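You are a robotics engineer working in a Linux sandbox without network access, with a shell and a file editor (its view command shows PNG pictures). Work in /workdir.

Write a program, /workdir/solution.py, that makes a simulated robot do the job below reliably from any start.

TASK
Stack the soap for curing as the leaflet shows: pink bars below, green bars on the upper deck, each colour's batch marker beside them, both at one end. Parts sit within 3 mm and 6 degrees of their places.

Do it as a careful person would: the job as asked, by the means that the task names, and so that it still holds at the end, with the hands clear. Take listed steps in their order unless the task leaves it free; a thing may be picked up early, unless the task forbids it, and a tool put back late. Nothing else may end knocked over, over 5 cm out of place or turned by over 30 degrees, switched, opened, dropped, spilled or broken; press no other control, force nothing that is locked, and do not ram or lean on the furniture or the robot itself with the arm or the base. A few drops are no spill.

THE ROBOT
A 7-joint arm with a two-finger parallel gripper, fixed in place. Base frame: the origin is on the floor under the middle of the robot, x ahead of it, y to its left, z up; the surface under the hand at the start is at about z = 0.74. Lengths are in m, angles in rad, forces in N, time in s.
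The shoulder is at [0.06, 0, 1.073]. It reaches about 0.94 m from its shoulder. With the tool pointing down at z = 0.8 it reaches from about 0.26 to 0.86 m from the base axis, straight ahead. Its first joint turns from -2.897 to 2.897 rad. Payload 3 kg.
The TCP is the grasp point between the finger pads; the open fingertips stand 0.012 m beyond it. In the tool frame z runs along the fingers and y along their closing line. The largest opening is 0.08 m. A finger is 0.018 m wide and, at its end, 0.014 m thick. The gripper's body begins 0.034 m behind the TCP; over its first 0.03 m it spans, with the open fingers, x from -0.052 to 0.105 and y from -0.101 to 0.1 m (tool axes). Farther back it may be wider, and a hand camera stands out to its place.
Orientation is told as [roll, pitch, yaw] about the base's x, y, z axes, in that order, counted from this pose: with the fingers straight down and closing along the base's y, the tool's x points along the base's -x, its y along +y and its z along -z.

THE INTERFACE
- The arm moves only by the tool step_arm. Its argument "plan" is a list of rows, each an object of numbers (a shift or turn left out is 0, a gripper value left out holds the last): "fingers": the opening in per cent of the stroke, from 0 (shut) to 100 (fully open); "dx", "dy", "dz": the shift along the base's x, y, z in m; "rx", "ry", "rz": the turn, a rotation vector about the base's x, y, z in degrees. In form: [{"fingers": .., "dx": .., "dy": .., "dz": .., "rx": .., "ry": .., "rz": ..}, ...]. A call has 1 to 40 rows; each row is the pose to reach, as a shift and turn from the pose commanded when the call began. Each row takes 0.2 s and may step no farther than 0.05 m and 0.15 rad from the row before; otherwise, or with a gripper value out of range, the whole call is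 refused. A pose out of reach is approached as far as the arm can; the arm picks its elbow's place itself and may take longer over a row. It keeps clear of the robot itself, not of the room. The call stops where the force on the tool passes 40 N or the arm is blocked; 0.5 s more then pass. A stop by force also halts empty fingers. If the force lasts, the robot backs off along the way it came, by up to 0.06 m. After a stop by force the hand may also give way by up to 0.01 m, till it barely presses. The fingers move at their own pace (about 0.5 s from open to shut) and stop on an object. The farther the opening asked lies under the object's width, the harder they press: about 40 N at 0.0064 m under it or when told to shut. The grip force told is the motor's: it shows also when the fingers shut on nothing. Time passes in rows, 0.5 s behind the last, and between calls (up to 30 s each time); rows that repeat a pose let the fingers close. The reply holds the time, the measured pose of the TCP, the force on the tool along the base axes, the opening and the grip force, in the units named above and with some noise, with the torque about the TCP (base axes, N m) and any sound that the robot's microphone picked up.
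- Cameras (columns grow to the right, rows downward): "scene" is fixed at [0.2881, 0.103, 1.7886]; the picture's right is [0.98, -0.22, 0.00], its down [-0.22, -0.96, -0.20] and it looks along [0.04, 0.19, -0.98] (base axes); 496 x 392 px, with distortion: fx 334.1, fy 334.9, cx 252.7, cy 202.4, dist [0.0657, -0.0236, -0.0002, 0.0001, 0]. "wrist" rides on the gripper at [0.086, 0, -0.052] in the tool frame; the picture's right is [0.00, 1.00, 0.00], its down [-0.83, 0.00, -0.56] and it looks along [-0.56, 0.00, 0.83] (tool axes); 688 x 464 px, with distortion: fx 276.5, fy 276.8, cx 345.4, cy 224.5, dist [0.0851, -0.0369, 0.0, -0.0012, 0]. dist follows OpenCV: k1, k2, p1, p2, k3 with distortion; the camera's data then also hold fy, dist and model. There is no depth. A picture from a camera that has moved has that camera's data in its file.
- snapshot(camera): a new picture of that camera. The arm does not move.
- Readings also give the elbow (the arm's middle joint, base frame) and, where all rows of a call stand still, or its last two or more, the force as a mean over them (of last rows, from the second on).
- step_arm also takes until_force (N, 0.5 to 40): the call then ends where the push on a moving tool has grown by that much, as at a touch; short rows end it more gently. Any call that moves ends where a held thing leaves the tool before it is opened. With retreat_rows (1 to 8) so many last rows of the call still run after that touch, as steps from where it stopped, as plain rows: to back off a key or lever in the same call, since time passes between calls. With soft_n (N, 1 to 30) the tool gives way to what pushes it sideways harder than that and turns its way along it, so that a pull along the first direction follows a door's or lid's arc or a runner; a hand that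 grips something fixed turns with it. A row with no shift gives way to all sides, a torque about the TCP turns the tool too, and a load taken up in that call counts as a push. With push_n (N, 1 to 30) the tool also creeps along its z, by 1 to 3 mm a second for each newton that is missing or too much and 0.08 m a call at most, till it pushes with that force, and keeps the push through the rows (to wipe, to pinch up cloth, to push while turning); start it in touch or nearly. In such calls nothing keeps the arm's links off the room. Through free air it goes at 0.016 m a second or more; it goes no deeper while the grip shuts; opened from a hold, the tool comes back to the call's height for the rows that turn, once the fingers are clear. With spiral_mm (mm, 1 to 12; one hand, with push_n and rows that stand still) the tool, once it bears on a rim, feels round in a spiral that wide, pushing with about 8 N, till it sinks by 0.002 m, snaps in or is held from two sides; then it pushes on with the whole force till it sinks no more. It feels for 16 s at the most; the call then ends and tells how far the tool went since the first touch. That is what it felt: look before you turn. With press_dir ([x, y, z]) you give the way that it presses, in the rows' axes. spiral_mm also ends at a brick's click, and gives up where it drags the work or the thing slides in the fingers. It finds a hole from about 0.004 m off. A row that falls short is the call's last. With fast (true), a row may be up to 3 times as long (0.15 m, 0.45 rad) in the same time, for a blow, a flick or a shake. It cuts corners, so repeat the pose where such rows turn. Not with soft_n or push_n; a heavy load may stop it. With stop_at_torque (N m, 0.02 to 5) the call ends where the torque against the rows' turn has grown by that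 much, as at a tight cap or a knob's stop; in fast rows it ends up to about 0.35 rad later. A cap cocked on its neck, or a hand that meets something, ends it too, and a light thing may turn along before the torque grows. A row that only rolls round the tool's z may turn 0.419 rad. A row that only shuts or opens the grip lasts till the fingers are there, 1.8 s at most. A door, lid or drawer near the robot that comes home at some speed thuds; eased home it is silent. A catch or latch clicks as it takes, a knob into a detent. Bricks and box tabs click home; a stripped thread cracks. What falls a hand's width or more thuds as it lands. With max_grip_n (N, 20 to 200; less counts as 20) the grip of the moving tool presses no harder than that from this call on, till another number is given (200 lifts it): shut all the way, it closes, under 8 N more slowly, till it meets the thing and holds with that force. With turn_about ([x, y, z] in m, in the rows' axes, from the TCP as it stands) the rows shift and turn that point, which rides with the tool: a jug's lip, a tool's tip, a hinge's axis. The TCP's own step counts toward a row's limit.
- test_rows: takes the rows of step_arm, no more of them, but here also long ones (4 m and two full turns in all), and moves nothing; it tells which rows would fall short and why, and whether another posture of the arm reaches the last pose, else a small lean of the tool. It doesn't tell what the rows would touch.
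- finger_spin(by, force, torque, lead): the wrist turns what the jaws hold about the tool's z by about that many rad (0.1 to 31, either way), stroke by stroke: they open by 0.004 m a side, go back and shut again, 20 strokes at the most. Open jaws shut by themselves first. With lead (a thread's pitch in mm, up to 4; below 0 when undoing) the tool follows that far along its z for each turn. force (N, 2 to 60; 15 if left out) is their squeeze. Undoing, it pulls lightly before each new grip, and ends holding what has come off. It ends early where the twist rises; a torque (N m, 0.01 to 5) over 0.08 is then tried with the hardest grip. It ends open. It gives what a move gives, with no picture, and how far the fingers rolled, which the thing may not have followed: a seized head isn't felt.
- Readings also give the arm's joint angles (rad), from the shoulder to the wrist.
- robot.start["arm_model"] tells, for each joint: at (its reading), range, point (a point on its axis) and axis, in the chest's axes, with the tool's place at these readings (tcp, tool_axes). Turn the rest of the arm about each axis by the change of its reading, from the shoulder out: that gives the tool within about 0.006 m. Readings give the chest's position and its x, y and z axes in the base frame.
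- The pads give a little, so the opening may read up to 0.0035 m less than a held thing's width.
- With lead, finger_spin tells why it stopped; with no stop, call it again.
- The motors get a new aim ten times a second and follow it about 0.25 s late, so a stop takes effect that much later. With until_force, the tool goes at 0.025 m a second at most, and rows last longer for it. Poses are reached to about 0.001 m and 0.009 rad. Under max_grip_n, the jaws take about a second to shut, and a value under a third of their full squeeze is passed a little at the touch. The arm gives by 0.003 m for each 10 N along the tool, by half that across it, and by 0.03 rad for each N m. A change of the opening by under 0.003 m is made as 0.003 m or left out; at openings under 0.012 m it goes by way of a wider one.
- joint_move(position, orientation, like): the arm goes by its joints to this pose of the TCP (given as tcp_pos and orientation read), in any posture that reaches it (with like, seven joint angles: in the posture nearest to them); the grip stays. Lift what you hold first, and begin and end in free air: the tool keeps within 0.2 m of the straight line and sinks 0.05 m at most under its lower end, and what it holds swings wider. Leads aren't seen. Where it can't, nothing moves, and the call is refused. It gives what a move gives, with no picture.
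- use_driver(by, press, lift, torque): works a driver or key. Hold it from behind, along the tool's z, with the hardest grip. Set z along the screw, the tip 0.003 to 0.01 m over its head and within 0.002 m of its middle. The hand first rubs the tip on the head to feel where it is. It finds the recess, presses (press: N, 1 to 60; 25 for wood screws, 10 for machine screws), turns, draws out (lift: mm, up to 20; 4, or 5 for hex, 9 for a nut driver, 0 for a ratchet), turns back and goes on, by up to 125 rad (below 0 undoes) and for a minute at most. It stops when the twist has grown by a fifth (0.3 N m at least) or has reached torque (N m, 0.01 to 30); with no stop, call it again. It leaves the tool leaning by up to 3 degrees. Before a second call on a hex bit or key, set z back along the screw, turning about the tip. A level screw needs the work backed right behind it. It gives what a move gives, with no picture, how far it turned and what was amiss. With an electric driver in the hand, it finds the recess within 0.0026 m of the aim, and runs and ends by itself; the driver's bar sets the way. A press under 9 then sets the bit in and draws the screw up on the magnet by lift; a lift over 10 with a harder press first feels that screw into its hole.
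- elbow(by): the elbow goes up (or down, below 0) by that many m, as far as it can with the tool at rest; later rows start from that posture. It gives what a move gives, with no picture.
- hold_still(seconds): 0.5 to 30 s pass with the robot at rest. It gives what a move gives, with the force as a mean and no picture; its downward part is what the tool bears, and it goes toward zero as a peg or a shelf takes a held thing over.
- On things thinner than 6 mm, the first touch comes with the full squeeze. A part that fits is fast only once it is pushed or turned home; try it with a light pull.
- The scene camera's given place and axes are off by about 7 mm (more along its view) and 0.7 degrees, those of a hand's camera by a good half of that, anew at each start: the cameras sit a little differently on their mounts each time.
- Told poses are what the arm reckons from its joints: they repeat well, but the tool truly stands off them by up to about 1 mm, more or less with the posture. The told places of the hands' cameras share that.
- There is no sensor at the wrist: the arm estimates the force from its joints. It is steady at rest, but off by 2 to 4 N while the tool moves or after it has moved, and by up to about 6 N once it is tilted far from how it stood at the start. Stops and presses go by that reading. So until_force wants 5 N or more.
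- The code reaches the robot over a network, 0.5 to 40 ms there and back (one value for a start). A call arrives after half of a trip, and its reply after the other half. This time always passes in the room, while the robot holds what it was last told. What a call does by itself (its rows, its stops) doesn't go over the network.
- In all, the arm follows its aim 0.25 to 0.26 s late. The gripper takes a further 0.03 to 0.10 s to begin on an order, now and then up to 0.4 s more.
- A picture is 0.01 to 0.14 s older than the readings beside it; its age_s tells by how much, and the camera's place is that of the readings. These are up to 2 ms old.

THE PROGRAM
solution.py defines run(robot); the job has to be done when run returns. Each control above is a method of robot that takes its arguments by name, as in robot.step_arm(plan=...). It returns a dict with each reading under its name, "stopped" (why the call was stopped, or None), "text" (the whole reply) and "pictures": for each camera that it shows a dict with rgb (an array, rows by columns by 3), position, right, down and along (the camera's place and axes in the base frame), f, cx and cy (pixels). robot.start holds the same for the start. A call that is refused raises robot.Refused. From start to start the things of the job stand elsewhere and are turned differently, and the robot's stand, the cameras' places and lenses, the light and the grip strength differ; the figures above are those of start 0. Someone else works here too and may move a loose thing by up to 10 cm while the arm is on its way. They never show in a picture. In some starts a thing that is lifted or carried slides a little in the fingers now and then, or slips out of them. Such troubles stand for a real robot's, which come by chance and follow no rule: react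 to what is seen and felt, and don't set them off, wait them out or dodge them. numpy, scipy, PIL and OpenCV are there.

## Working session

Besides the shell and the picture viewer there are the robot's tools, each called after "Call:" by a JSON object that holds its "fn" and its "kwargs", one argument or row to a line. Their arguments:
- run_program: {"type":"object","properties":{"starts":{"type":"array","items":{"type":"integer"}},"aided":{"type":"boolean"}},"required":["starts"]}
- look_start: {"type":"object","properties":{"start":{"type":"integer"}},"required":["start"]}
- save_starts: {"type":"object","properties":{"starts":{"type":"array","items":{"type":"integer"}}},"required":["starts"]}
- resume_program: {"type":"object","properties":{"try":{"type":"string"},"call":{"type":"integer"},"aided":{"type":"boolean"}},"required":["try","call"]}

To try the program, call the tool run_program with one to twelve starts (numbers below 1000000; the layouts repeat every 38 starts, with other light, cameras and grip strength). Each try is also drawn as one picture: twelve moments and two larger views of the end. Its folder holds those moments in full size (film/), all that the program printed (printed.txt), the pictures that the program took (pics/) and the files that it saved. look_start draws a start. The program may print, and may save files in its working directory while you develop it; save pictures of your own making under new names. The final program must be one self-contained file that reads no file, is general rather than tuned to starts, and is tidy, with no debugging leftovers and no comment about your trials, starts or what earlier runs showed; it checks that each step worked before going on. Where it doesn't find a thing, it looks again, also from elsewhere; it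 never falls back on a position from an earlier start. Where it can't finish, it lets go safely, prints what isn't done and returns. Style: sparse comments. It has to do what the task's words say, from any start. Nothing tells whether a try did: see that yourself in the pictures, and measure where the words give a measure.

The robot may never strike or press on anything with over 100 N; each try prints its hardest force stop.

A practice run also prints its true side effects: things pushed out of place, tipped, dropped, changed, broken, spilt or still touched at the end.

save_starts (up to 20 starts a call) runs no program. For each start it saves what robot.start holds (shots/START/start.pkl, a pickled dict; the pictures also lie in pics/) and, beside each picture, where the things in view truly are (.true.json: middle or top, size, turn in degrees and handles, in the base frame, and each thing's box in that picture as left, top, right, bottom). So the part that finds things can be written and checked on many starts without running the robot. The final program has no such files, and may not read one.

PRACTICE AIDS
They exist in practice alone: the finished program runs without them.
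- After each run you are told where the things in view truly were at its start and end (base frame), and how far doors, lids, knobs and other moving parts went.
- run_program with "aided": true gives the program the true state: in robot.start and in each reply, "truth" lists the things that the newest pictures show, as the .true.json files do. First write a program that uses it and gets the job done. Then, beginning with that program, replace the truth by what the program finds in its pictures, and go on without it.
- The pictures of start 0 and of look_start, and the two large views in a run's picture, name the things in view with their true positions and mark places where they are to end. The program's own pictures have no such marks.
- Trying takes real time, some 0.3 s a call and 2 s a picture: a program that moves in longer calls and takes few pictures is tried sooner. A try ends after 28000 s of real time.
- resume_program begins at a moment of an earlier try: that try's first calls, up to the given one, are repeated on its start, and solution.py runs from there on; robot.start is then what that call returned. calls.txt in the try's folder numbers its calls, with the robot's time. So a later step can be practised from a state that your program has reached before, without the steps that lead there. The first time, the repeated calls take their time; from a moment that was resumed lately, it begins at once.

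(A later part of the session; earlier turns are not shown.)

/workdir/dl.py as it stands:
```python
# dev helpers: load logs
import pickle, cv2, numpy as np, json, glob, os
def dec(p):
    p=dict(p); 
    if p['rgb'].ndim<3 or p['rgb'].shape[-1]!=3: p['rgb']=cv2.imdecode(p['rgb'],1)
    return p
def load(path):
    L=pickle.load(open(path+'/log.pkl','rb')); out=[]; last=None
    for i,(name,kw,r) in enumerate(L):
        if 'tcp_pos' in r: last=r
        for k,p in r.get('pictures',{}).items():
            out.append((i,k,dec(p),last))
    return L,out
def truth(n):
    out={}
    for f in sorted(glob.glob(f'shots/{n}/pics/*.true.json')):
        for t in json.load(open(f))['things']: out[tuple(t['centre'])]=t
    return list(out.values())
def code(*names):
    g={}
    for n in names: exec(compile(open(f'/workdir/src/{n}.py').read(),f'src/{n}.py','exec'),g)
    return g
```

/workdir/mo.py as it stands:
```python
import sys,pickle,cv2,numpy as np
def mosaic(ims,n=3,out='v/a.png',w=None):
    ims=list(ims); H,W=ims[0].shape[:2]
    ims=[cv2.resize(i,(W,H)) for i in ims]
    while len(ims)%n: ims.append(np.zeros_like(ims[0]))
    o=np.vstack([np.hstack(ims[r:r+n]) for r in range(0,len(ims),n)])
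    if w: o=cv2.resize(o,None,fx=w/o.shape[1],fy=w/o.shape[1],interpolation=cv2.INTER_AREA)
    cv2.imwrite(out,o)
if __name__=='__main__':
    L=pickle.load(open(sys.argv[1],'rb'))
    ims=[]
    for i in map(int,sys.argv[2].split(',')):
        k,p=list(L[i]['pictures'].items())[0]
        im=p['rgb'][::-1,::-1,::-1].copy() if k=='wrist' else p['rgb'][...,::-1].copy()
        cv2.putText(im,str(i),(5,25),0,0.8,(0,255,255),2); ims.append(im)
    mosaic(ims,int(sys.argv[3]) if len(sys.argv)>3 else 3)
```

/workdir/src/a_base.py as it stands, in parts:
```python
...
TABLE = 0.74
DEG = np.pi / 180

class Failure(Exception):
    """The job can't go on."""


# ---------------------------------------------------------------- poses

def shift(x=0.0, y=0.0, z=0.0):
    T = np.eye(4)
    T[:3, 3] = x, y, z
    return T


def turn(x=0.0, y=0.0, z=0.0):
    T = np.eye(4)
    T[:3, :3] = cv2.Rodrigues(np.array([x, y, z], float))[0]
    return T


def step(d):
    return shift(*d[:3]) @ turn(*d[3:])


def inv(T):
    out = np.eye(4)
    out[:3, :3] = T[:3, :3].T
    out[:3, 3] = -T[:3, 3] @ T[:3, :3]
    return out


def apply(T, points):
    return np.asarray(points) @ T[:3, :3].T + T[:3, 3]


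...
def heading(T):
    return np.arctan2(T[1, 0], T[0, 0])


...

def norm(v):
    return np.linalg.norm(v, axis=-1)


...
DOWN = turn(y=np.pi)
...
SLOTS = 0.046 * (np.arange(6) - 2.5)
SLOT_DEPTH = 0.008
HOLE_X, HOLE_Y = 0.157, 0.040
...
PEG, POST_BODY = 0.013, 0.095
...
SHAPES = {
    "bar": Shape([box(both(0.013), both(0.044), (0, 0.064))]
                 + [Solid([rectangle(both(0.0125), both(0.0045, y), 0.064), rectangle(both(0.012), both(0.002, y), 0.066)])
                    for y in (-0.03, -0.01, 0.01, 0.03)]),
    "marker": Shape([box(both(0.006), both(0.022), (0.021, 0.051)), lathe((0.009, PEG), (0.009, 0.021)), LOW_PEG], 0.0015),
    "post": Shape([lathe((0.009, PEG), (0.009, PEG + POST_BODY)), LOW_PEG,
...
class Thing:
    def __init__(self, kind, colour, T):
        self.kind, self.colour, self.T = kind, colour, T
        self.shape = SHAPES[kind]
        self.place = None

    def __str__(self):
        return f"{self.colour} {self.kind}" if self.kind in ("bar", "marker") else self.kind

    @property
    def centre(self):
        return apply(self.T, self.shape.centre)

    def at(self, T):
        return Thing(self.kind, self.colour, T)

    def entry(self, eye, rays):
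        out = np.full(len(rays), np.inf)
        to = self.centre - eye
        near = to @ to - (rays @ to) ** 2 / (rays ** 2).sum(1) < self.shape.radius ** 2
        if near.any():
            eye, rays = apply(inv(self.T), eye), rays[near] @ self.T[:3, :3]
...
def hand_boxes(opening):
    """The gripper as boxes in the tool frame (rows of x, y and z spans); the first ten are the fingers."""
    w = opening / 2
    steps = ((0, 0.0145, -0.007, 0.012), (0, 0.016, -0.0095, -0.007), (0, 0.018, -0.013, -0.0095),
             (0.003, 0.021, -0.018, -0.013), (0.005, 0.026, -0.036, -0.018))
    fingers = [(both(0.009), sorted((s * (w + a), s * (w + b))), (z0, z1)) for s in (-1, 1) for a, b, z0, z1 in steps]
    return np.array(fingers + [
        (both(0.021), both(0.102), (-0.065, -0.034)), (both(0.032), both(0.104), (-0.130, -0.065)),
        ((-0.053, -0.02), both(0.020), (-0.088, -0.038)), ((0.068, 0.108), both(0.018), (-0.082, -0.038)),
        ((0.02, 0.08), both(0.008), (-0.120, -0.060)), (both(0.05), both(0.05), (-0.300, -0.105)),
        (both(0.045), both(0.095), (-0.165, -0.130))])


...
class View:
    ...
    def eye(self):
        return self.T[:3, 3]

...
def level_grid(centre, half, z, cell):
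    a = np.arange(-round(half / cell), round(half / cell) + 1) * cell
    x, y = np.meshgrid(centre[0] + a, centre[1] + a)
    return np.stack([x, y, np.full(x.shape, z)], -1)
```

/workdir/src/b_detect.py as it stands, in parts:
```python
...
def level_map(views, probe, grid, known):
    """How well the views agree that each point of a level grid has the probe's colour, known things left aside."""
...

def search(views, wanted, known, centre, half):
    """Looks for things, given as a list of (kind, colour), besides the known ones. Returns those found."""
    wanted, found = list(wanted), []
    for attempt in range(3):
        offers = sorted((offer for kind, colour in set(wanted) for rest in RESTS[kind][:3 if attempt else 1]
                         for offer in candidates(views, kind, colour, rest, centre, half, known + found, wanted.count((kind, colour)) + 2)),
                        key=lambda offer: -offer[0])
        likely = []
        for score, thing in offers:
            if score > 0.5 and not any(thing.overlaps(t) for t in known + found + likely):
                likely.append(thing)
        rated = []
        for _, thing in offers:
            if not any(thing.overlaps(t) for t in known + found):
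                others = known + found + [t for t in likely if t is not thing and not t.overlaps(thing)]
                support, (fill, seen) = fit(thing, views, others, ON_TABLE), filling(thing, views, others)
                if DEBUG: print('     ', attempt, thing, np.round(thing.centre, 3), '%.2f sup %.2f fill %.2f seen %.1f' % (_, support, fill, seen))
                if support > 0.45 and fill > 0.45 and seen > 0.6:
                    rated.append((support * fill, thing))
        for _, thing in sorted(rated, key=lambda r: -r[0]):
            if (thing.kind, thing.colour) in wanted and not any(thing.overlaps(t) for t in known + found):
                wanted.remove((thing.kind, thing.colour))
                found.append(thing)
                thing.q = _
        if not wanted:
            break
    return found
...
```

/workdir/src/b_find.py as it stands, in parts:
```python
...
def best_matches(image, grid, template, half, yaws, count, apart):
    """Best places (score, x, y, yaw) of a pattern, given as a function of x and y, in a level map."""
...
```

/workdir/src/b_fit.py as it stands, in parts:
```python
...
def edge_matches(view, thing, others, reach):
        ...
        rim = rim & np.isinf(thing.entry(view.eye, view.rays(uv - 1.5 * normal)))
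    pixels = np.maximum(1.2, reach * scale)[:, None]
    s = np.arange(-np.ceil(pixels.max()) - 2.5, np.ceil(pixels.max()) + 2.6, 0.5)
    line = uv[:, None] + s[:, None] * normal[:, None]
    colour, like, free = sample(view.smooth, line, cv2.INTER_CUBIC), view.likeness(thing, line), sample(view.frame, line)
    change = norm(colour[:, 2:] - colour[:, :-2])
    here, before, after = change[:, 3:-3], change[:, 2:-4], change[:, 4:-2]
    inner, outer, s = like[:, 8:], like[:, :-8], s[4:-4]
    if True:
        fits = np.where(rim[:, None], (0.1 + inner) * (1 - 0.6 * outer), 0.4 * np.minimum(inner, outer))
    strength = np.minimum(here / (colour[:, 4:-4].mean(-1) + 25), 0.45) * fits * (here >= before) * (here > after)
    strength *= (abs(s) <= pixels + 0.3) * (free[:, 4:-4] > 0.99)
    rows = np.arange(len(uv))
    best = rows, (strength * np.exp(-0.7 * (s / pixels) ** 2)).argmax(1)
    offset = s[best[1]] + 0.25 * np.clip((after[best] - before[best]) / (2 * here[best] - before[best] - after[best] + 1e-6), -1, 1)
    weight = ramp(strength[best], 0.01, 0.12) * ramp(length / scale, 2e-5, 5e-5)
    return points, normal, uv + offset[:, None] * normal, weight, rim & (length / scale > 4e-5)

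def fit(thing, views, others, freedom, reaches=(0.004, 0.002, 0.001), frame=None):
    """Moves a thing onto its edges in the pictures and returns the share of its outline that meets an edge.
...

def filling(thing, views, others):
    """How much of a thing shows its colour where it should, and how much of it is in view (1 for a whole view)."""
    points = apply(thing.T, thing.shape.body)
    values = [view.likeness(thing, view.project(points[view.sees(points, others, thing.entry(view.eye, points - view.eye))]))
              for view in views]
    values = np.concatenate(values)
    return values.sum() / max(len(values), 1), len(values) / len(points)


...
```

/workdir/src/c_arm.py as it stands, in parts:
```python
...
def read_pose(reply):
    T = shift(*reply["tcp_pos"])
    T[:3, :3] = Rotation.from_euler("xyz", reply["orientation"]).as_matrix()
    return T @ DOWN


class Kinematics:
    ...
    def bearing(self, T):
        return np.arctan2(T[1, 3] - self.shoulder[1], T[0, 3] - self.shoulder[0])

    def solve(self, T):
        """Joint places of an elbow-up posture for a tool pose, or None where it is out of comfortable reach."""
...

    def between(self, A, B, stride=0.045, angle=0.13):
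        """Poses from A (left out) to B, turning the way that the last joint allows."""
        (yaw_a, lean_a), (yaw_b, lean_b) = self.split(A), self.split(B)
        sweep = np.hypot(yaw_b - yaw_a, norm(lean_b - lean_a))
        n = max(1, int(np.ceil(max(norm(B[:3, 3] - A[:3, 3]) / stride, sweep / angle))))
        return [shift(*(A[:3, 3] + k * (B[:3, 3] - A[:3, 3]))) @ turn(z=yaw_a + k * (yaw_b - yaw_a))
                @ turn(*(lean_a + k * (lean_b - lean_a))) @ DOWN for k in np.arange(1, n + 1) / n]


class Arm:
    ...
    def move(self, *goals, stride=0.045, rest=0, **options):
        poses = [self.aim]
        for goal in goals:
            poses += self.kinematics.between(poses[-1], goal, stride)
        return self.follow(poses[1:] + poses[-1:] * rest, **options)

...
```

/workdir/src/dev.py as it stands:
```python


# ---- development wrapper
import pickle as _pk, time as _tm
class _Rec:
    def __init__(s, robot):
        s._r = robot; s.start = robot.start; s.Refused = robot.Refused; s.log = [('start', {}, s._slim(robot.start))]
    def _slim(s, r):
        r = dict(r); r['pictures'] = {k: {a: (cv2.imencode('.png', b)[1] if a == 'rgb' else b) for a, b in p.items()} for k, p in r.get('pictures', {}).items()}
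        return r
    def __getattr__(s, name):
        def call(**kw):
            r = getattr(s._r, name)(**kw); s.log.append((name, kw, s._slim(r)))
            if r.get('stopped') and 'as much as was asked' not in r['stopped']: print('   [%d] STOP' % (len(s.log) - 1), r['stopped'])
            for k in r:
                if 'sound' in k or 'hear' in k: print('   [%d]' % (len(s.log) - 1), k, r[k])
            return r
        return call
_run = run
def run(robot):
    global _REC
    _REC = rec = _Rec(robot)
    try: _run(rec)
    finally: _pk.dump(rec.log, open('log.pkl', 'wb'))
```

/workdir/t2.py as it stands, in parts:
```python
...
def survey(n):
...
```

```bash
cd /workdir && python - <<'EOF'
s=open('src/b_fit.py').read()
s=s.replace("""    if True:
        fits""","""    fits""")
s=s.replace('''def filling(thing''','''def refit(thing, views, others, freedom, offsets, frame=None):
    """Like `fit`, but from several offsets along the axes of `frame`, keeping the best."""
    frame = shift(*thing.centre) if frame is None else frame
    tries = [thing.at(frame @ step(d) @ inv(frame) @ thing.T) for d in offsets]
    supports = [fit(t, views, others, freedom, frame=frame) for t in tries]
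    k = int(np.argmax(supports))
    thing.T = tries[k].T
    return supports[k]


def filling(thing''')
open('src/b_fit.py','w').write(s)
s=open('src/a_base.py').read()
s=s.replace('''class Failure(Exception):
    """The job can't go on."""
''','''class Failure(Exception):
    """The job can't go on."""


class Setback(Exception):
    """A step didn't work out, or things aren't where they were, around `spot`."""

    def __init__(self, reason, spot=None):
        super().__init__(reason)
        self.spot = spot
''')
s=s.replace('''def norm(v):''','''def at_height(T, z):
    return shift(z=z - T[2, 3]) @ T


def apart(A, B):
    """Distance and angle between two poses."""
    return norm(A[:3, 3] - B[:3, 3]), np.arccos(np.clip(((A[:3, :3] * B[:3, :3]).sum() - 1) / 2, -1, 1))


def norm(v):''')
s=s.replace('''    def at(self, T):''','''    @property
    def cloud(self):
        return apply(self.T, self.shape.cloud)

    def at(self, T):''')
open('src/a_base.py','w').write(s)
EOF
cat > src/d_plan.py <<'EOF'


# ---------------------------------------------------------------- clearance, grasps and routes

AMPLE, TIGHT = 0.025, 0.004
CORNERS = np.array(list(itertools.product((0, 1), repeat=3)))


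def box_gaps(points, boxes):
    near = points[((points > boxes[..., 0].min(0) - AMPLE) & (points < boxes[..., 1].max(0) + AMPLE)).all(1)]
    outside = np.maximum(np.maximum(boxes[:, None, :, 0] - near, near - boxes[:, None, :, 1]), 0)
    return np.sqrt((outside ** 2).sum(-1).min(1, initial=AMPLE ** 2))


def grasps(kind):
    """Ways to hold a thing: the tool's pose in the thing's frame, the width there, and a cost."""
    sides, all_round = (90, -90), range(-180, 180, 15)
    if kind == "bar":
        spots = [(y, z) for y in (0, -0.012, 0.012, -0.024, 0.024, -0.035, 0.035) for z in (0.057, 0.007)]
        spots += [(y, z) for y in (-0.036, 0.036) for z in (0.020, 0.032, 0.044)]
        ways = [(shift(0, y, z) @ turn(z=a * DEG), all_round, 0.026, 0) for y, z in spots for a in sides]
        ways += [(shift(x, y, 0.033) @ turn(y=90 * DEG) @ turn(z=a * DEG), all_round, 0.066, 0.5)
                 for x in (-0.005, 0.005) for y in (0, -0.02, 0.02, -0.032, 0.032) for a in sides]
    elif kind == "marker":
        pitches = range(-90, 91, 15)
        ways = [(shift(0, y, 0.042) @ turn(z=a * DEG), pitches, 0.012, 0.2 + 30 * abs(y)) for y in (0, -0.012, 0.012) for a in sides]
        ways += [(shift(x, 0, z) @ turn(z=a * DEG), pitches if not x else range(-90, 91, 5), 0.044, 80 * abs(x) + 60 * abs(z - 0.040))
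                 for x in (0, -0.005, 0.005, -0.008, 0.008) for z in (0.040, 0.046) for a in (0, 180)]
    elif kind == "post":
        ways = [(turn(z=a * DEG) @ shift(x, 0, 0.095), range(-90, 91, 15), 0.018, 100 * abs(x))
                for x in (0, -0.0065, 0.0065) for a in range(0, 360, 30)]
    else:
        ways = [(shift(0, y, -0.0042) @ turn(z=a * DEG), (0,), 0.017, 100 * abs(y)) for y in (0, -0.005, 0.005) for a in sides]
    cloud, found = SHAPES[kind].cloud, []
    for T, pitches, width, cost in ways:
        body = hand_boxes(width)[10:]
        for pitch in pitches:
            G = T @ DOWN @ turn(y=pitch * DEG)
            if box_gaps(apply(inv(G), cloud[::3]), body).min() > 0.006:
                found.append((G, width, cost))
    return found


class Space:
    """The free room among things, above the table and before the wall behind it."""

    def __init__(self, things, table, kinematics, barred=()):
        cloud = np.vstack([t.cloud for t in things] + [np.zeros(3)])
        self.cloud = cloud[np.argsort(cloud[:, 2])]
        self.table, self.kinematics, self.barred = table, kinematics, barred
        self.rated = {}

    def above(self, z):
        return self.cloud[np.searchsorted(self.cloud[:, 2], z):]

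    def gaps(self, T, boxes, floor=TABLE):
        corners = apply(T, boxes[:, np.arange(3), CORNERS])
        lowest = corners[..., 2].min(1)
        to_wall = self.table.half[1] + 0.015 - apply(inv(self.table.T), corners)[..., 1].max(1)
        return np.min([box_gaps(apply(inv(T), self.above(lowest.min() - AMPLE)), boxes), lowest - floor, to_wall], 0)

    def reaches(self, T):
        """Whether the arm can take this pose with its forearm and wrist clear."""
        joints = self.kinematics.solve(T)
        if joints is None or any(d < 0.02 and a < 0.15 for d, a in (apart(T, B) for B in self.barred)):
            return False
        balls = [(p, 0.085) for p in np.linspace(joints[3], joints[5], 6)] + [(joints[6], 0.07)]
        return all(p[2] - r > TABLE and (norm(self.above(p[2] - r) - p) > r).all() for p, r in balls)

    def room(self, T, opening, own):
        boxes = hand_boxes(opening)
        gaps = self.gaps(T, boxes)
        return min(gaps[:10].min() + 0.003, gaps[10:].min(), box_gaps(apply(inv(T), own), boxes[10:]).min() + 0.003)

    def rate(self, T, width, thing):
        """The cost and the best opening for coming straight down to a tool pose round a thing; the cost is inf if it can't be."""
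        key = (np.round(T, 4) + 0).tobytes(), width
        if key not in self.rated:
            own, room, opening = thing.cloud[::2], 0, None
            for extra in (0.016, 0.010, 0.0045):
                extra = min(extra, 0.08 - width)
                if extra / 2 + 0.003 > room:
                    room, opening = max((room, opening or 0), (min(extra / 2 + 0.003, self.room(T, width + extra, own)), width + extra))
            for rise in (0.015, 0.035, 0.06):
                if room >= TIGHT:
                    room = min(room, self.room(shift(z=rise) @ T, opening, own))
            fine = room >= TIGHT and self.reaches(T) and self.reaches(shift(z=0.08) @ T)
            self.rated[key] = (max(0, 0.010 - room) / 0.004) ** 2 if fine else np.inf, opening
        return self.rated[key]

    def strain(self, tools, middles):
        """What leaning, turning the camera away from the robot and holding off the middle cost."""
        lean = np.arccos(np.clip(-tools[..., 2, 2], -1, 1))
        out = tools[..., :2, 3] - self.kinematics.shoulder[:2]
        side = tools[..., :2, 1]
        turned = np.arctan2(-(out * side).sum(-1), out[..., 0] * side[..., 1] - out[..., 1] * side[..., 0])
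        cost = (lean / 0.55) ** 2 + (turned / 3) ** 2 + (norm(tools[..., :2, 3] - middles[..., :2]) / 0.04) ** 2
        return np.where((lean < 76 * DEG) & (abs(tools[..., 2, 1]) < 0.6), cost, np.inf)

    def plans(self, thing, goals, ways, limit=np.inf, picked=False):
        """The cheapest way (cost, grasp, width, goal) of bringing a thing to one of the goals, or None."""
        tools, goals = np.array([w[0] for w in ways]), np.array(goals)
        first = np.array([w[2] for w in ways]) + (0 if picked else self.strain(thing.T @ tools, thing.centre))
        usable = np.nonzero(first < limit)[0]
        middles = (goals @ np.append(thing.shape.centre, 1))[:, :3]
        costs = first[usable, None] + self.strain(goals @ tools[usable, None], middles)
        best = None
        for i, k in zip(*np.unravel_index(np.argsort(costs, axis=None), costs.shape)):
            G, width, _ = ways[usable[i]]
            cost = costs[i, k]
            if not cost < limit:
                break
            if not picked:
                cost += self.rate(thing.T @ G, width, thing)[0]
            if cost < limit:
                cost += self.rate(goals[k] @ G, width, thing.at(goals[k]))[0]
            if cost < limit:
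                limit, best = cost - 0.05, (cost, G, width, k)
        return best

    def route(self, A, B, opening, load=None):
        """Rows from A up, across and down to B, for the hand and a load (its shape and its pose in the hand), or None."""
        boxes = hand_boxes(opening)

        def clear(T, margin, floor):
            gap = self.gaps(T, boxes, floor).min()
            if load and gap > margin:
                gap = self.gaps(T @ load[1], np.c_[load[0].low, load[0].high][None], floor).min()
            return gap > margin

        def in_front(T):
            return shift(*(-max(0, (inv(self.table.T) @ T)[1, 3] + 0.06) * self.table.T[:3, 1])) @ T

        halfway = self.kinematics.between(A, B, 9, 9, 2)[0]
        centred = shift(*(apply(self.table.T, (0, -0.08, 0)) - halfway[:3, 3])) @ halfway
        for height in np.arange(max(A[2, 3], B[2, 3]), 1.25, 0.025):
            for vias in ([], [in_front(A), in_front(B)], [centred]):
                stops = [A] + [at_height(T, height) for T in (A, *vias, B)] + [B]
                legs = [self.kinematics.between(P, Q) if max(apart(P, Q)) > 1e-3 else [] for P, Q in zip(stops, stops[1:])]
                across = stops[1:2] + sum(legs[1:-1], [])
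                if all(clear(T, 0.018, TABLE + 0.065) for T in across) and all(clear(T, 0.001, TABLE) for T in legs[0] + legs[-1][:-1]) \
                        and all(self.reaches(T) for T in across):
                    return [T for leg in legs for T in leg + leg[-1:]]
        return None
EOF
python - <<'EOF'
s=open('/workdir/src/c_arm.py').read()
s=s.replace("def between(self, A, B, stride=0.045, angle=0.13):","def between(self, A, B, stride=0.045, angle=0.13, least=1):").replace("n = max(1, int(np.ceil(max(norm(B","n = max(least, int(np.ceil(max(norm(B")
open('/workdir/src/c_arm.py','w').write(s)
s=open('/workdir/src/b_detect.py').read()
s=s.replace('''def search(''','''class Table:
    """The rectangle round the blue top, with y pointing the leaflet's way."""

    def __init__(self, views, leaflet):
        grid = level_grid(leaflet.T[:2, 3], 0.7, TABLE, 0.005)
        blue = level_map(views, Thing("holder", "blue", np.eye(4)), grid, []) > 0.25
        points = grid[cv2.morphologyEx(blue.astype(np.uint8), cv2.MORPH_OPEN, np.ones((4, 4))) > 0]
        spans = [(T, np.percentile(apply(inv(T), points), (0.1, 99.9), axis=0))
                 for T in (leaflet.T @ turn(z=a * DEG) for a in np.arange(-12, 12.1, 0.5))]
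        T, span = min(spans, key=lambda s: np.prod(s[1][1, :2] - s[1][0, :2]))
        self.T, self.half = T @ shift(*span.mean(0)), (span[1, :2] - span[0, :2]) / 2

    def holds(self, points, margin=0.0):
        return (abs(apply(inv(self.T), points)[..., :2]) < self.half - margin).all(-1)


def search(''')
open('/workdir/src/b_detect.py','w').write(s)
EOF
cat > t7.py <<'EOF'
import sys,time
from dl import *
globals().update(code('a_base','b_find','b_fit','b_detect','c_arm','d_plan'))
import t2
t0=time.time(); GR={k:grasps(k) for k in ('bar','marker','post','deck')}; print({k:len(v) for k,v in GR.items()},time.time()-t0)
for n in map(int,sys.argv[1:]):
    views,_,_=t2.survey(n); L,P=load(f'runs/007_start{n}'); kin=Kinematics(L[0][2])
    W=[Thing(*w) for w in pickle.load(open(f'/tmp/world{n}.pkl','rb'))]; base,deck,lf=W[:3]
    table=Table(views,lf); print('start',n,'table',np.round(table.half*2,3),np.round((inv(table.T)@lf.T)[:2,3],3))
    two=lambda T:[T,T@turn(z=np.pi)]
    def level(rack,col): return [('marker',col,rack,two(shift(HOLE_X,0,-PEG)))]+[('bar',col,rack,two(shift(x,0,-SLOT_DEPTH))) for x in SLOTS[::-1]]
    places=level(base,'pink')+[('post','brown',base,[shift(x*HOLE_X,y*HOLE_Y,-PEG)@turn(z=a*DEG) for a in range(0,360,30)]) for y in (1,-1) for x in (-1,1)]+[('deck','wood',base,two(shift(z=0.113)))]+level(deck,'green')
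    out=[]; t0=time.time(); A=read_pose(L[-2][2]); rows=0
    for kind,col,rack,poses in places:
        best=None
        for t in W:
            if (t.kind,t.colour)==(kind,col) and t.place is None:
                sp=Space([w for w in W if w is not t],table,kin); goals=[rack.T@p for p in poses]
                p=sp.plans(t,goals,GR[kind],best[0][0]-0.05 if best else np.inf)
                if p: best=p,t,goals,sp
        if not best: out.append(f'{kind}:NONE'); continue
        (c,G,w,k),t,goals,sp=best
        ln=lambda T:round(np.degrees(np.arccos(min(1,-T[2,2]))))
        B=at_height(t.T@G,max((t.T@G)[2,3]+0.05,0.835))
        r1=Space(W,table,kin).route(A,B,w+0.016); C=shift(z=0.033)@goals[k]@G
        r2=sp.route(shift(z=0.03)@t.T@G,C,w,(t.shape,inv(G))); A=shift(z=0.03)@C
        out.append(f'{kind[0]}{c:.1f}'+(f'/{ln(t.T@G)},{ln(goals[k]@G)}' if ln(t.T@G)+ln(goals[k]@G)>2 else '')+(f'w{w*1000:.0f}' if kind=='marker' else '')+('' if r1 else '!1')+('' if r2 else '!2')); rows+=len(r1 or [])+len(r2 or [])
        t.T=goals[k]; t.place=1
    print('  ',*out,'%.0fs'%(time.time()-t0),rows)
EOF
python t7.py 0 2 3 5 6 7 9 10 13 14 17 18
```

```text
{'bar': 552, 'marker': 706, 'post': 468, 'deck': 6} 0.23855161666870117
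start 0 table [0.789 0.619] [-0.002  0.08 ]
   marker:NONE b0.0 bar:NONE b0.1 bar:NONE b0.0 bar:NONE p0.0 p0.0 p0.0 p0.0 d1.7 m0.4w12 b0.9 bar:NONE b0.1 bar:NONE b0.3 bar:NONE 45s 331
start 2 table [0.79  0.619] [0.005 0.081]
   m2.5/5,5w44!1 b0.8 bar:NONE b0.0 bar:NONE b0.1 bar:NONE p0.0 p0.0 p0.0 p0.0 d1.7 m0.2w12 b0.8 bar:NONE b0.0 bar:NONE b0.1 bar:NONE 39s 383
start 3 table [0.788 0.619] [0.009 0.08 ]
   marker:NONE b0.0 bar:NONE b0.0 bar:NONE b0.2 bar:NONE p0.0 p0.0 p0.0 p0.0 d1.7 marker:NONE b0.0 bar:NONE b0.0 bar:NONE b0.1 bar:NONE 40s 292
start 5 table [0.789 0.658] [-0.051  0.095]
   m6.2/35,35w44 b1.5/15,15 bar:NONE b0.0 bar:NONE b0.1 bar:NONE p0.0 p0.0 p0.0 p0.0 d1.7 m0.2w44 b0.9 bar:NONE b0.1 bar:NONE b0.1 bar:NONE 40s 402
start 6 table [0.788 0.686] [-0.012  0.124]
   marker:NONE b0.0 bar:NONE b0.0 bar:NONE b0.1 bar:NONE p0.0 p0.0 p0.0 p0.1 d1.7 m0.3w44 b0.8 bar:NONE b0.0 bar:NONE b0.1 bar:NONE 39s 344
start 7 table [0.79  0.622] [-0.009  0.082]
   m2.7/15,15w12 b0.8 bar:NONE b0.0 bar:NONE b0.0 bar:NONE p0.0 p0.0 p0.0 p0.1 d1.7 m0.2w12 b0.8 bar:NONE b0.0 bar:NONE b0.0 bar:NONE 40s 368
start 9 table [0.791 0.623] [-0.066  0.085]
   m2.8/30,30w12 b0.8 bar:NONE b0.1 bar:NONE b0.1 bar:NONE p0.0 p0.1 p0.0 p0.5/15,15 d1.8 marker:NONE b0.0 bar:NONE b0.1 bar:NONE b0.1 bar:NONE 39s 345
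start 10 table [0.787 0.617] [-0.028  0.077]
   marker:NONE b0.0 bar:NONE b0.0 bar:NONE b0.0 bar:NONE p0.0 p0.0 p0.1 p0.0 d1.7 m1.7/20,20w44 b0.8 bar:NONE b0.1 bar:NONE b0.0 bar:NONE 39s 341
start 13 table [0.789 0.947] [0.002 0.229]
   m0.5w44 b0.9 bar:NONE b0.2 bar:NONE b0.3 bar:NONE p0.0 p0.0 p0.0 p0.0 d1.7 m3.3/15,15w12!1!2 b0.8 bar:NONE b0.0 bar:NONE b0.1 bar:NONE 41s 383
start 14 table [0.788 0.619] [-0.023  0.08 ]
   m0.9/15,15w44 b0.8 bar:NONE b0.0 bar:NONE b0.0 bar:NONE p0.0 p0.0 p0.0 p0.0 d1.7 m0.2w12 b0.9 bar:NONE b0.1 bar:NONE b0.3 bar:NONE 40s 368
start 17 table [0.785 0.615] [-0.018  0.072]
   m0.8w44 b0.8 bar:NONE b0.1 bar:NONE b0.2 bar:NONE p0.0 p0.0 p0.1 p0.0 d1.7 m0.6w12 b0.9 bar:NONE b0.2 bar:NONE b0.3 bar:NONE 43s 447
start 18 table [0.789 0.82 ] [-0.024  0.171]
   m1.0/15,15w44 b0.8 bar:NONE b0.0 bar:NONE b0.3 bar:NONE p0.0 p0.0 p0.1 p0.0 d1.7 m0.1w44 b0.8 bar:NONE b0.0 bar:NONE b0.1 bar:NONE 42s 425
```

```bash
cd /workdir && python - <<'EOF'
s=open('src/a_base.py').read()
s=s.replace("(0, 0.016, -0.0095, -0.007), (0, 0.018, -0.013, -0.0095),","(0, 0.0163, -0.0105, -0.007), (0, 0.0182, -0.013, -0.0105),")
open('src/a_base.py','w').write(s)
s=open('src/b_detect.py').read()
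a=s.index("class Table:"); b=s.index("    def holds(")
s=s[:a]+'''class Table:
    """The blue top, with y pointing the leaflet's way."""

    half = np.array([0.394, 0.309])

    def __init__(self, views, leaflet):
        def pattern(x, y):
            edge = np.maximum(abs(x) - self.half[0], abs(y) - self.half[1])
            return -np.sign(edge) * (abs(edge) < 0.02)

        grid = level_grid(leaflet.T[:2, 3], 0.65, TABLE, 0.005)
        image = level_map(views, Thing("holder", "blue", np.eye(4)), grid, []).astype(np.float32)
        (_, x, y, yaw), = best_matches(image, grid, pattern, 0.48, heading(leaflet.T) + np.arange(-12, 13) * DEG, 1, 0)
        self.T = shift(x, y, TABLE) @ turn(z=yaw)

'''+s[b:]
open('src/b_detect.py','w').write(s)
s=open('src/d_plan.py').read()
s=s.replace('''        cloud = np.vstack([t.cloud for t in things] + [np.zeros(3)])
        self.cloud = cloud[np.argsort(cloud[:, 2])]
''','''        self.clouds = [t.cloud for t in things]
        self.bounds = np.array([(c.min(0), c.max(0)) for c in self.clouds]).reshape(-1, 2, 3)
''').replace('''    def above(self, z):
        return self.cloud[np.searchsorted(self.cloud[:, 2], z):]
''','''    def near(self, points, reach):
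        low, high = points.min(0) - reach, points.max(0) + reach
        met = ((self.bounds[:, 0] < high) & (self.bounds[:, 1] > low)).all(1)
        cloud = np.vstack([c for c, m in zip(self.clouds, met) if m] + [np.zeros(3)])
        return cloud[cloud[:, 2] > low[2]]
''').replace("self.above(lowest.min() - AMPLE)","self.near(corners.reshape(-1, 3), AMPLE)").replace("self.above(p[2] - r)","self.near(p[None], r)")
open('src/d_plan.py','w').write(s)
EOF
cat > t8.py <<'EOF'
import sys,time
from dl import *
globals().update(code('a_base','b_find','b_fit','b_detect','c_arm','d_plan'))
from mo import mosaic
def topview(W,F,kin=None,hands=(),k=750):
    im=np.full((600,660,3),255,'u1')
    px=lambda p:(apply(inv(F),p)[...,:2]*(k,-k)+(330,260)).astype(int)
    for t in W:
        col=dict(pink=(180,130,255),green=(80,200,80),wood=(90,170,220),brown=(20,50,130),white=(150,150,150))[t.colour]
        for s in t.shape.solids: cv2.fillConvexPoly(im,cv2.convexHull(px(apply(t.T,s.corners))),col)
    if kin is not None:
        c=px(kin.shoulder)
        for r in .3,.8,.9: cv2.circle(im,tuple(map(int,c)),int(r*k),(0,0,0),1)
    for T,o in hands:
        for b in hand_boxes(o): cv2.polylines(im,[cv2.convexHull(px(apply(T,b[np.arange(3),CORNERS])))],True,(255,0,0),1)
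    return im
if __name__=='__main__':
    ims=[]
    for n in map(int,sys.argv[1:]):
        L,P=load(f'runs/007_start{n}'); kin=Kinematics(L[0][2])
        W=[Thing(*w) for w in pickle.load(open(f'/tmp/world{n}.pkl','rb'))]
        im=topview(sorted(W,key=lambda t:t.centre[2]),W[2].T@shift(y=-0.07),kin); cv2.putText(im,str(n),(5,25),0,0.8,(0,0,0),2); ims.append(im)
        print(n,[(str(t),round(norm(t.centre[:2]-kin.shoulder[:2]),3),round((heading(t.T)-kin.bearing(t.T))/DEG%180)) for t in W if t.kind=='marker'])
    mosaic(ims,3)
EOF
python t8.py 0 3 6 9 10 13; python t7.py 0 2 3 5 6 7 9 10 13 14 17 18
```

```text
0 [('green marker', np.float64(0.787), 173), ('pink marker', np.float64(0.657), 14)]
3 [('green marker', np.float64(0.883), 112), ('pink marker', np.float64(0.861), 138)]
6 [('pink marker', np.float64(0.878), 112), ('green marker', np.float64(0.785), 174)]
9 [('green marker', np.float64(0.891), 104), ('pink marker', np.float64(0.773), 35)]
10 [('pink marker', np.float64(0.885), 102), ('green marker', np.float64(0.861), 5)]
13 [('green marker', np.float64(0.753), 38), ('pink marker', np.float64(0.656), 120)]
{'bar': 552, 'marker': 706, 'post': 468, 'deck': 6} 0.19789338111877441
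start 0 table [0.788 0.618] [-0.004  0.088]
   marker:NONE b0.0 b2.0 b2.0 b2.4 b3.1 b3.4 p0.0 p0.0 p0.0 p0.0 d1.7 m0.4w12 b0.8 b2.0 b2.0 b2.2 b2.7 b4.0/15,15 18s 495
start 2 table [0.788 0.618] [0.004 0.088]
   m2.5/5,5w44!1 b0.8 b1.9 b2.1 b2.0 b2.2 b2.4 p0.0 p0.0 p0.0 p0.0 d1.7 m0.2w12 b0.8 b2.0 b2.0 b2.1 b2.1 b2.7 16s 564
start 3 table [0.788 0.618] [0.01  0.088]
   marker:NONE b0.0 b1.9 b2.1 b2.2 b3.4 b3.4 p0.0 p0.0 p0.0 p0.0 d1.7 marker:NONE b0.0 b1.9 b1.9 b2.0 b2.0 bar:NONE 18s 434
start 5 table [0.788 0.618] [-0.05   0.084]
   m6.2/35,35w44 b1.5/15,15 b1.9 b2.0 b2.4 b2.4 b4.3 p0.0 p0.0 p0.0 p0.0 d1.7 m0.2w44 b0.8 b2.0 b2.0 b2.0 b2.1 b4.0/15,15 15s 575
start 6 table [0.788 0.618] [-0.015  0.099]
   marker:NONE b0.0 b1.9 b2.0 b2.0 b2.0 b2.9 p0.0 p0.0 p0.0 p0.1 d1.7 m0.3w44 b0.8 b1.9 b1.9 b2.0 b2.1 b2.7!1!2 15s 493
start 7 table [0.788 0.618] [-0.007  0.092]
   m2.7/15,15w12 b0.8 b1.9 b2.0 b2.0 b2.4 b2.7 p0.0 p0.0 p0.0 p0.1 d1.7 m0.2w12 b0.8 b2.0 b1.9 b2.0 b3.5 b4.0/15,15 16s 533
start 9 table [0.788 0.618] [-0.059  0.09 ]
   m2.8/30,30w12 b0.8 b2.0 b2.0 b2.1 b2.3 b3.5 p0.0 p0.1 p0.0 p0.5/15,15 d1.8 marker:NONE b0.0 b2.0 b2.0 b2.0 b4.0/15,15 bar:NONE 17s 487
start 10 table [0.788 0.618] [-0.035  0.085]
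   marker:NONE b0.0 b1.9 b1.9 b2.1 b2.1 b2.9 p0.0 p0.0 p0.1 p0.0 d1.7 m1.7/20,20w44 b0.8 b1.9 b2.0 b2.0 b2.2 b3.9/15,15 15s 514
start 13 table [0.788 0.618] [0.004 0.074]
   m0.5w44 b0.9 b2.1 b2.2 b3.0 b3.1 b3.6 p0.0 p0.0 p0.0 p0.0 d1.7 m3.3/15,15w12!1!2 b0.8 b2.0 b1.9 b2.0 b2.4 b4.0/15,15 18s 521
start 14 table [0.788 0.618] [-0.025  0.088]
   m0.9/15,15w44 b0.8 b2.0 b1.9 b2.0 b2.7 b3.5 p0.0 p0.0 p0.0 p0.0 d1.7 m0.2w12 b0.8 b2.0 b2.0 b2.0 b4.0/15,15 bar:NONE 17s 512
start 17 table [0.788 0.618] [-0.02  0.08]
   m0.8w44 b0.8 b2.0 b2.1 b2.2 b3.4 b4.4 p0.0 p0.0 p0.1 p0.0 d1.7 m0.6w12 b0.8 b2.0 b2.0 b2.1 b4.2/15,15 bar:NONE 13s 595
start 18 table [0.788 0.618] [-0.03  0.08]
   m1.0/15,15w44 b0.8 b1.9 b2.2 b2.3 b2.7 b4.5 p0.0 p0.0 p0.1 p0.0 d1.7 m0.1w44 b0.8 b2.0 b2.0 b2.0 b2.1 b3.5 13s 569
```

View /workdir/v/a.png

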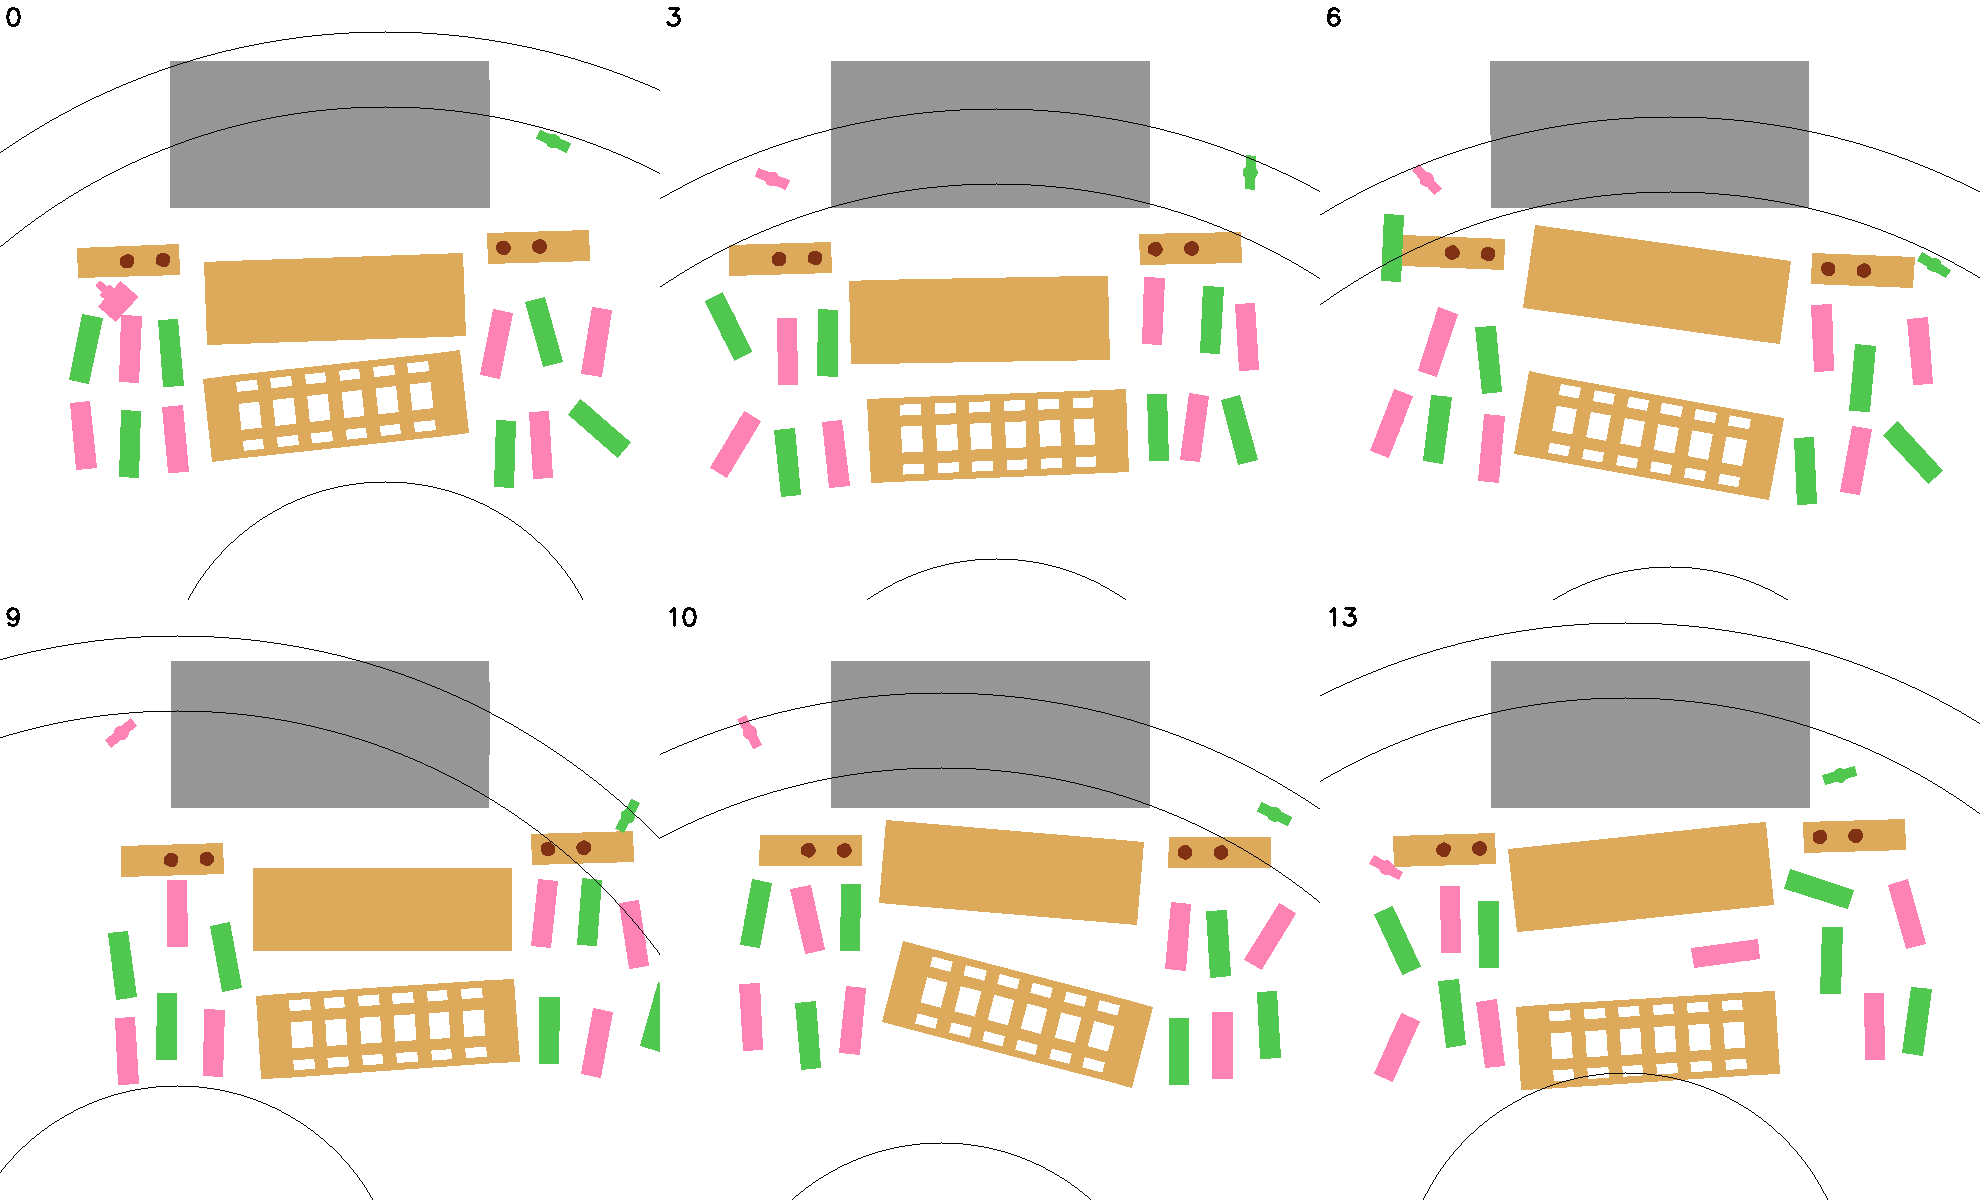

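```bash
cd /workdir && sed -i 's/pitches = range(-90, 91, 15)$/pitches = range(-75, 76, 5)/; s/pitches if not x else range(-90, 91, 5)/pitches/' src/d_plan.py && cat > t9.py <<'EOF'
from t8 import *
GR={k:grasps(k) for k in ('bar','marker','post','deck')}
for n,col,drop in ((0,'pink',''),(0,'pink','bar'),(3,'pink',''),(3,'green','post'),(6,'pink',''),(9,'green','post'),(10,'pink',''),(5,'pink','')):
    L,P=load(f'runs/007_start{n}'); kin=Kinematics(L[0][2])
    W=[Thing(*w) for w in pickle.load(open(f'/tmp/world{n}.pkl','rb'))]
    class Tb: half=Table.half; T=W[2].T@shift(y=-0.088)
    t=[w for w in W if w.kind=='marker' and w.colour==col][0]
    sp=Space([w for w in W if w is not t and not (w.kind==drop and (drop!='bar' or w.colour=='pink'))],Tb,kin)
    ok=[];reach=0;room=0
    for G,w,c in GR['marker']:
        T=t.T@G
        if not np.isfinite(sp.strain(T,t.centre)): continue
        reach+=kin.solve(T) is not None
        r=sp.rate(T,w,t)[0]
        if np.isfinite(r): 
            pl=[round(float(sp.rate(W[0].T@shift(HOLE_X,0,-PEG)@turn(z=a)@G,w,t.at(W[0].T@shift(HOLE_X,0,-PEG)@turn(z=a)))[0]),1) for a in (0,np.pi)]
            ok.append((round(float(r+c),1),round(w*1000),round(np.degrees(np.arccos(-T[2,2]))),'camdown' if T[2,0]<-0.01 else 'camup',np.round(G[:3,3]*1000).astype(int).tolist(),pl))
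    print(n,col,'reach',reach,'picks',len(ok),sorted(ok)[:5])
for th in 0,15,30,35,40,45,60:
    o=[]
    for phi in 0,20,45,180,200,135:
        o.append(max([r for r in np.arange(0.7,1.0,0.004) if kin.solve(shift(0.06+r,0,0.782)@turn(z=phi*DEG)@turn(y=-th*DEG*np.sign(np.cos(phi*DEG)))@DOWN) is not None]+[0]))
    print(th,np.round(o,3))
print(kin.range)
EOF
python t9.py
```

```text
0 pink reach 28 picks 0 []
0 pink reach 28 picks 0 []
3 pink reach 172 picks 0 []
3 green reach 10 picks 0 []
6 pink reach 13 picks 0 []
9 green reach 5 picks 0 []
10 pink reach 10 picks 0 []
5 pink reach 318 picks 2 [(2.7, 44, 35, 'camdown', [-8, 0, 46], [inf, inf]), (2.7, 44, 35, 'camup', [-8, 0, 46], [0.0, inf])]
0 [0.796 0.796 0.796 0.796 0.796 0.796]
15 [0.84  0.84  0.828 0.84  0.    0.828]
30 [0.876 0.868 0.852 0.876 0.    0.852]
35 [0.88  0.876 0.856 0.884 0.    0.856]
40 [0.888 0.88  0.86  0.888 0.    0.86 ]
45 [0.888 0.884 0.864 0.892 0.    0.864]
60 [0.884 0.88  0.868 0.884 0.    0.868]
[[-2.86234  2.86234]
 [-1.72788  1.72788]
 [-2.86234  2.86234]
 [ 0.10472  3.03687]
 [-2.86234  2.86234]
 [-0.57596  3.12414]
 [-3.64774  2.07694]]
```

```bash
cd /workdir && python - <<'EOF'
from t8 import *
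W=[Thing(*w) for w in pickle.load(open(f'/tmp/world6.pkl','rb'))]
print(apply(W[2].T,(0.38,0.05,0)), heading(W[2].T)/DEG)
EOF
cat > src/t_reach.py <<'EOF'

def run(robot):
    arm = Arm(robot); kin = arm.kinematics
    b = BEARING
    def pose(r, z, th, phi): return shift(0.06 + r * np.cos(b), r * np.sin(b), z) @ turn(z=b + phi * DEG) @ turn(y=-th * DEG * np.sign(np.cos(phi * DEG))) @ DOWN
    arm.move(at_height(arm.T, 1.1))
    for th, phi in (35, 0), (35, 25), (40, 180), (40, 200), (0, 0):
        arm.move(pose(0.65, 1.02, th, phi), rest=1)
        r0 = max(r for r in np.arange(0.7, 1, 0.001) if kin.solve(pose(r, 0.96, th, phi)) is not None or r < 0.701)
        print(th, phi, 'mine', round(r0, 3), end=': ')
        if r0 < 0.75: r0 = 0.9
        for d in -0.02, 0, 0.004, 0.008, 0.012:
            T = pose(r0 + d, 0.96, th, phi); arm.move(T, rest=1); e = apart(T, arm.T)
            print('%.0f: e %.1f/%.3f q4 %.2f q3 %.2f q7 %.2f|' % (1000 * d, 1000 * e[0], e[1], *np.array(arm.reply['joint angles'])[[3, 2, 6]]), end=' ')
        print(); arm.move(pose(0.65, 1.02, th, phi))
EOF
```

```text
[0.87960435 0.37238776 0.74      ] -42.482148944125925
```

```bash
cd /workdir && sed -i 's/BEARING/np.arctan2(0.372, 0.82)/' src/t_reach.py && cat src/a_base.py src/c_arm.py src/t_reach.py src/dev.py > solution.py && python -c "
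import pickle; s=pickle.load(open('shots/6/start.pkl','rb')); print(list(s))"
```

```text
['stopped', 'text', 'clock', 'tcp_pos', 'orientation', 'force', 'moment', 'width', 'finger_force', 'joint angles', 'elbow', 'chest position', 'chest axes', 'pictures', 'arm_model']
```

Call:
{"fn": "run_program", "kwargs": {
  "starts": [6]
}}

```text
start 6: the program ran to its end; ended at 61 s after 38 calls; force stops 0; side effects: none; picture: runs/008_start6/film.png
truly, at the start (base frame, m): rack base middle [0.504, 0.511, 0.754], turned -50.0 degrees; upper deck middle [0.36, 0.369, 0.749], turned -53.0 degrees; rack post middle [0.366, 0.694, 0.804], turned 45.0 degrees; rack post middle [0.332, 0.728, 0.804], turned 45.0 degrees; rack post middle [0.687, 0.372, 0.804], turned 45.0 degrees; rack post middle [0.721, 0.339, 0.804], turned 45.0 degrees; pink soap bar middle [0.194, 0.499, 0.773], turned 42.0 degrees; pink soap bar middle [0.118, 0.613, 0.773], turned 26.0 degrees; pink soap bar middle [0.542, 0.159, 0.773], turned 38.0 degrees; pink soap bar middle [0.236, 0.652, 0.773], turned 29.0 degrees; pink soap bar middle [0.619, 0.309, 0.773], turned 50.0 degrees; pink soap bar middle [0.703, 0.208, 0.773], turned 52.0 degrees; pink batch marker middle [0.372, 0.822, 0.765], turned -90.0 degrees; green soap bar middle [0.158, 0.567, 0.773], turned 39.0 degrees; green soap bar middle [0.483, 0.193, 0.773], turned 50.0 degrees; green soap bar middle [0.605, 0.115, 0.773], turned -90.0 degrees
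truly, at the end (base frame, m): rack base middle [0.504, 0.511, 0.754], turned -50.0 degrees; upper deck middle [0.36, 0.369, 0.749], turned -53.0 degrees; rack post middle [0.366, 0.694, 0.804], turned 45.0 degrees; rack post middle [0.332, 0.728, 0.804], turned 45.0 degrees; rack post middle [0.687, 0.372, 0.804], turned 45.0 degrees; rack post middle [0.721, 0.339, 0.804], turned 45.0 degrees; pink soap bar middle [0.194, 0.499, 0.773], turned 42.0 degrees; pink soap bar middle [0.118, 0.613, 0.773], turned 26.0 degrees; pink soap bar middle [0.542, 0.159, 0.773], turned 38.0 degrees; pink soap bar middle [0.236, 0.652, 0.773], turned 29.0 degrees; pink soap bar middle [0.619, 0.309, 0.773], turned 50.0 degrees; pink soap bar middle [0.703, 0.208, 0.773], turned 52.0 degrees; pink batch marker middle [0.372, 0.822, 0.765], turned -90.0 degrees; green soap bar middle [0.158, 0.567, 0.773], turned 39.0 degrees; green soap bar middle [0.483, 0.193, 0.773], turned 50.0 degrees; green soap bar middle [0.605, 0.115, 0.773], turned -90.0 degrees
35 0 mine 0.904: -20: e 0.6/0.005 q4 1.01 q3 0.13 q7 0.07| 0: e 0.5/0.004 q4 0.73 q3 0.13 q7 0.06| 4: e 0.2/0.004 q4 0.61 q3 0.13 q7 0.05| 8: e 2.1/0.004 q4 0.49 q3 0.13 q7 0.04| 12: e 6.1/0.004 q4 0.46 q3 0.12 q7 0.04| 
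35 25 mine 0.894: -20: e 1.5/0.009 q4 1.03 q3 0.28 q7 -0.61| 0: e 1.5/0.008 q4 0.78 q3 0.26 q7 -0.59| 4: e 0.7/0.004 q4 0.64 q3 0.26 q7 -0.58| 8: e 1.4/0.003 q4 0.52 q3 0.25 q7 -0.58| 12: e 5.3/0.002 q4 0.52 q3 0.25 q7 -0.58| 
40 180 mine 0.913: -20: e 0.9/0.004 q4 0.95 q3 0.59 q7 -2.79| 0: e 0.8/0.004 q4 0.67 q3 0.61 q7 -2.90| 4: e 0.5/0.004 q4 0.58 q3 0.61 q7 -2.94| 8: e 1.2/0.005 q4 0.48 q3 0.26 q7 -3.07| 12: e 5.1/0.005 q4 0.48 q3 0.25 q7 -3.07| 
40 200 mine 0.7: -20: e 1.0/0.005 q4 1.05 q3 0.76 q7 -3.35| 0: e 0.4/0.005 q4 0.83 q3 0.77 q7 -3.41| 4: e 0.5/0.002 q4 0.76 q3 0.77 q7 -3.43| 8: e 0.6/0.002 q4 0.69 q3 0.77 q7 -3.45| 12: e 0.6/0.005 q4 0.58 q3 0.78 q7 -3.48| 
0 0 mine 0.795: -20: e 0.6/0.004 q4 1.00 q3 0.35 q7 0.11| 0: e 0.6/0.004 q4 0.73 q3 0.33 q7 0.08| 4: e 0.6/0.004 q4 0.63 q3 0.33 q7 0.07| 8: e 1.9/0.003 q4 0.46 q3 0.30 q7 0.05| 12: e 5.8/0.003 q4 0.46 q3 0.30 q7 0.05|
```

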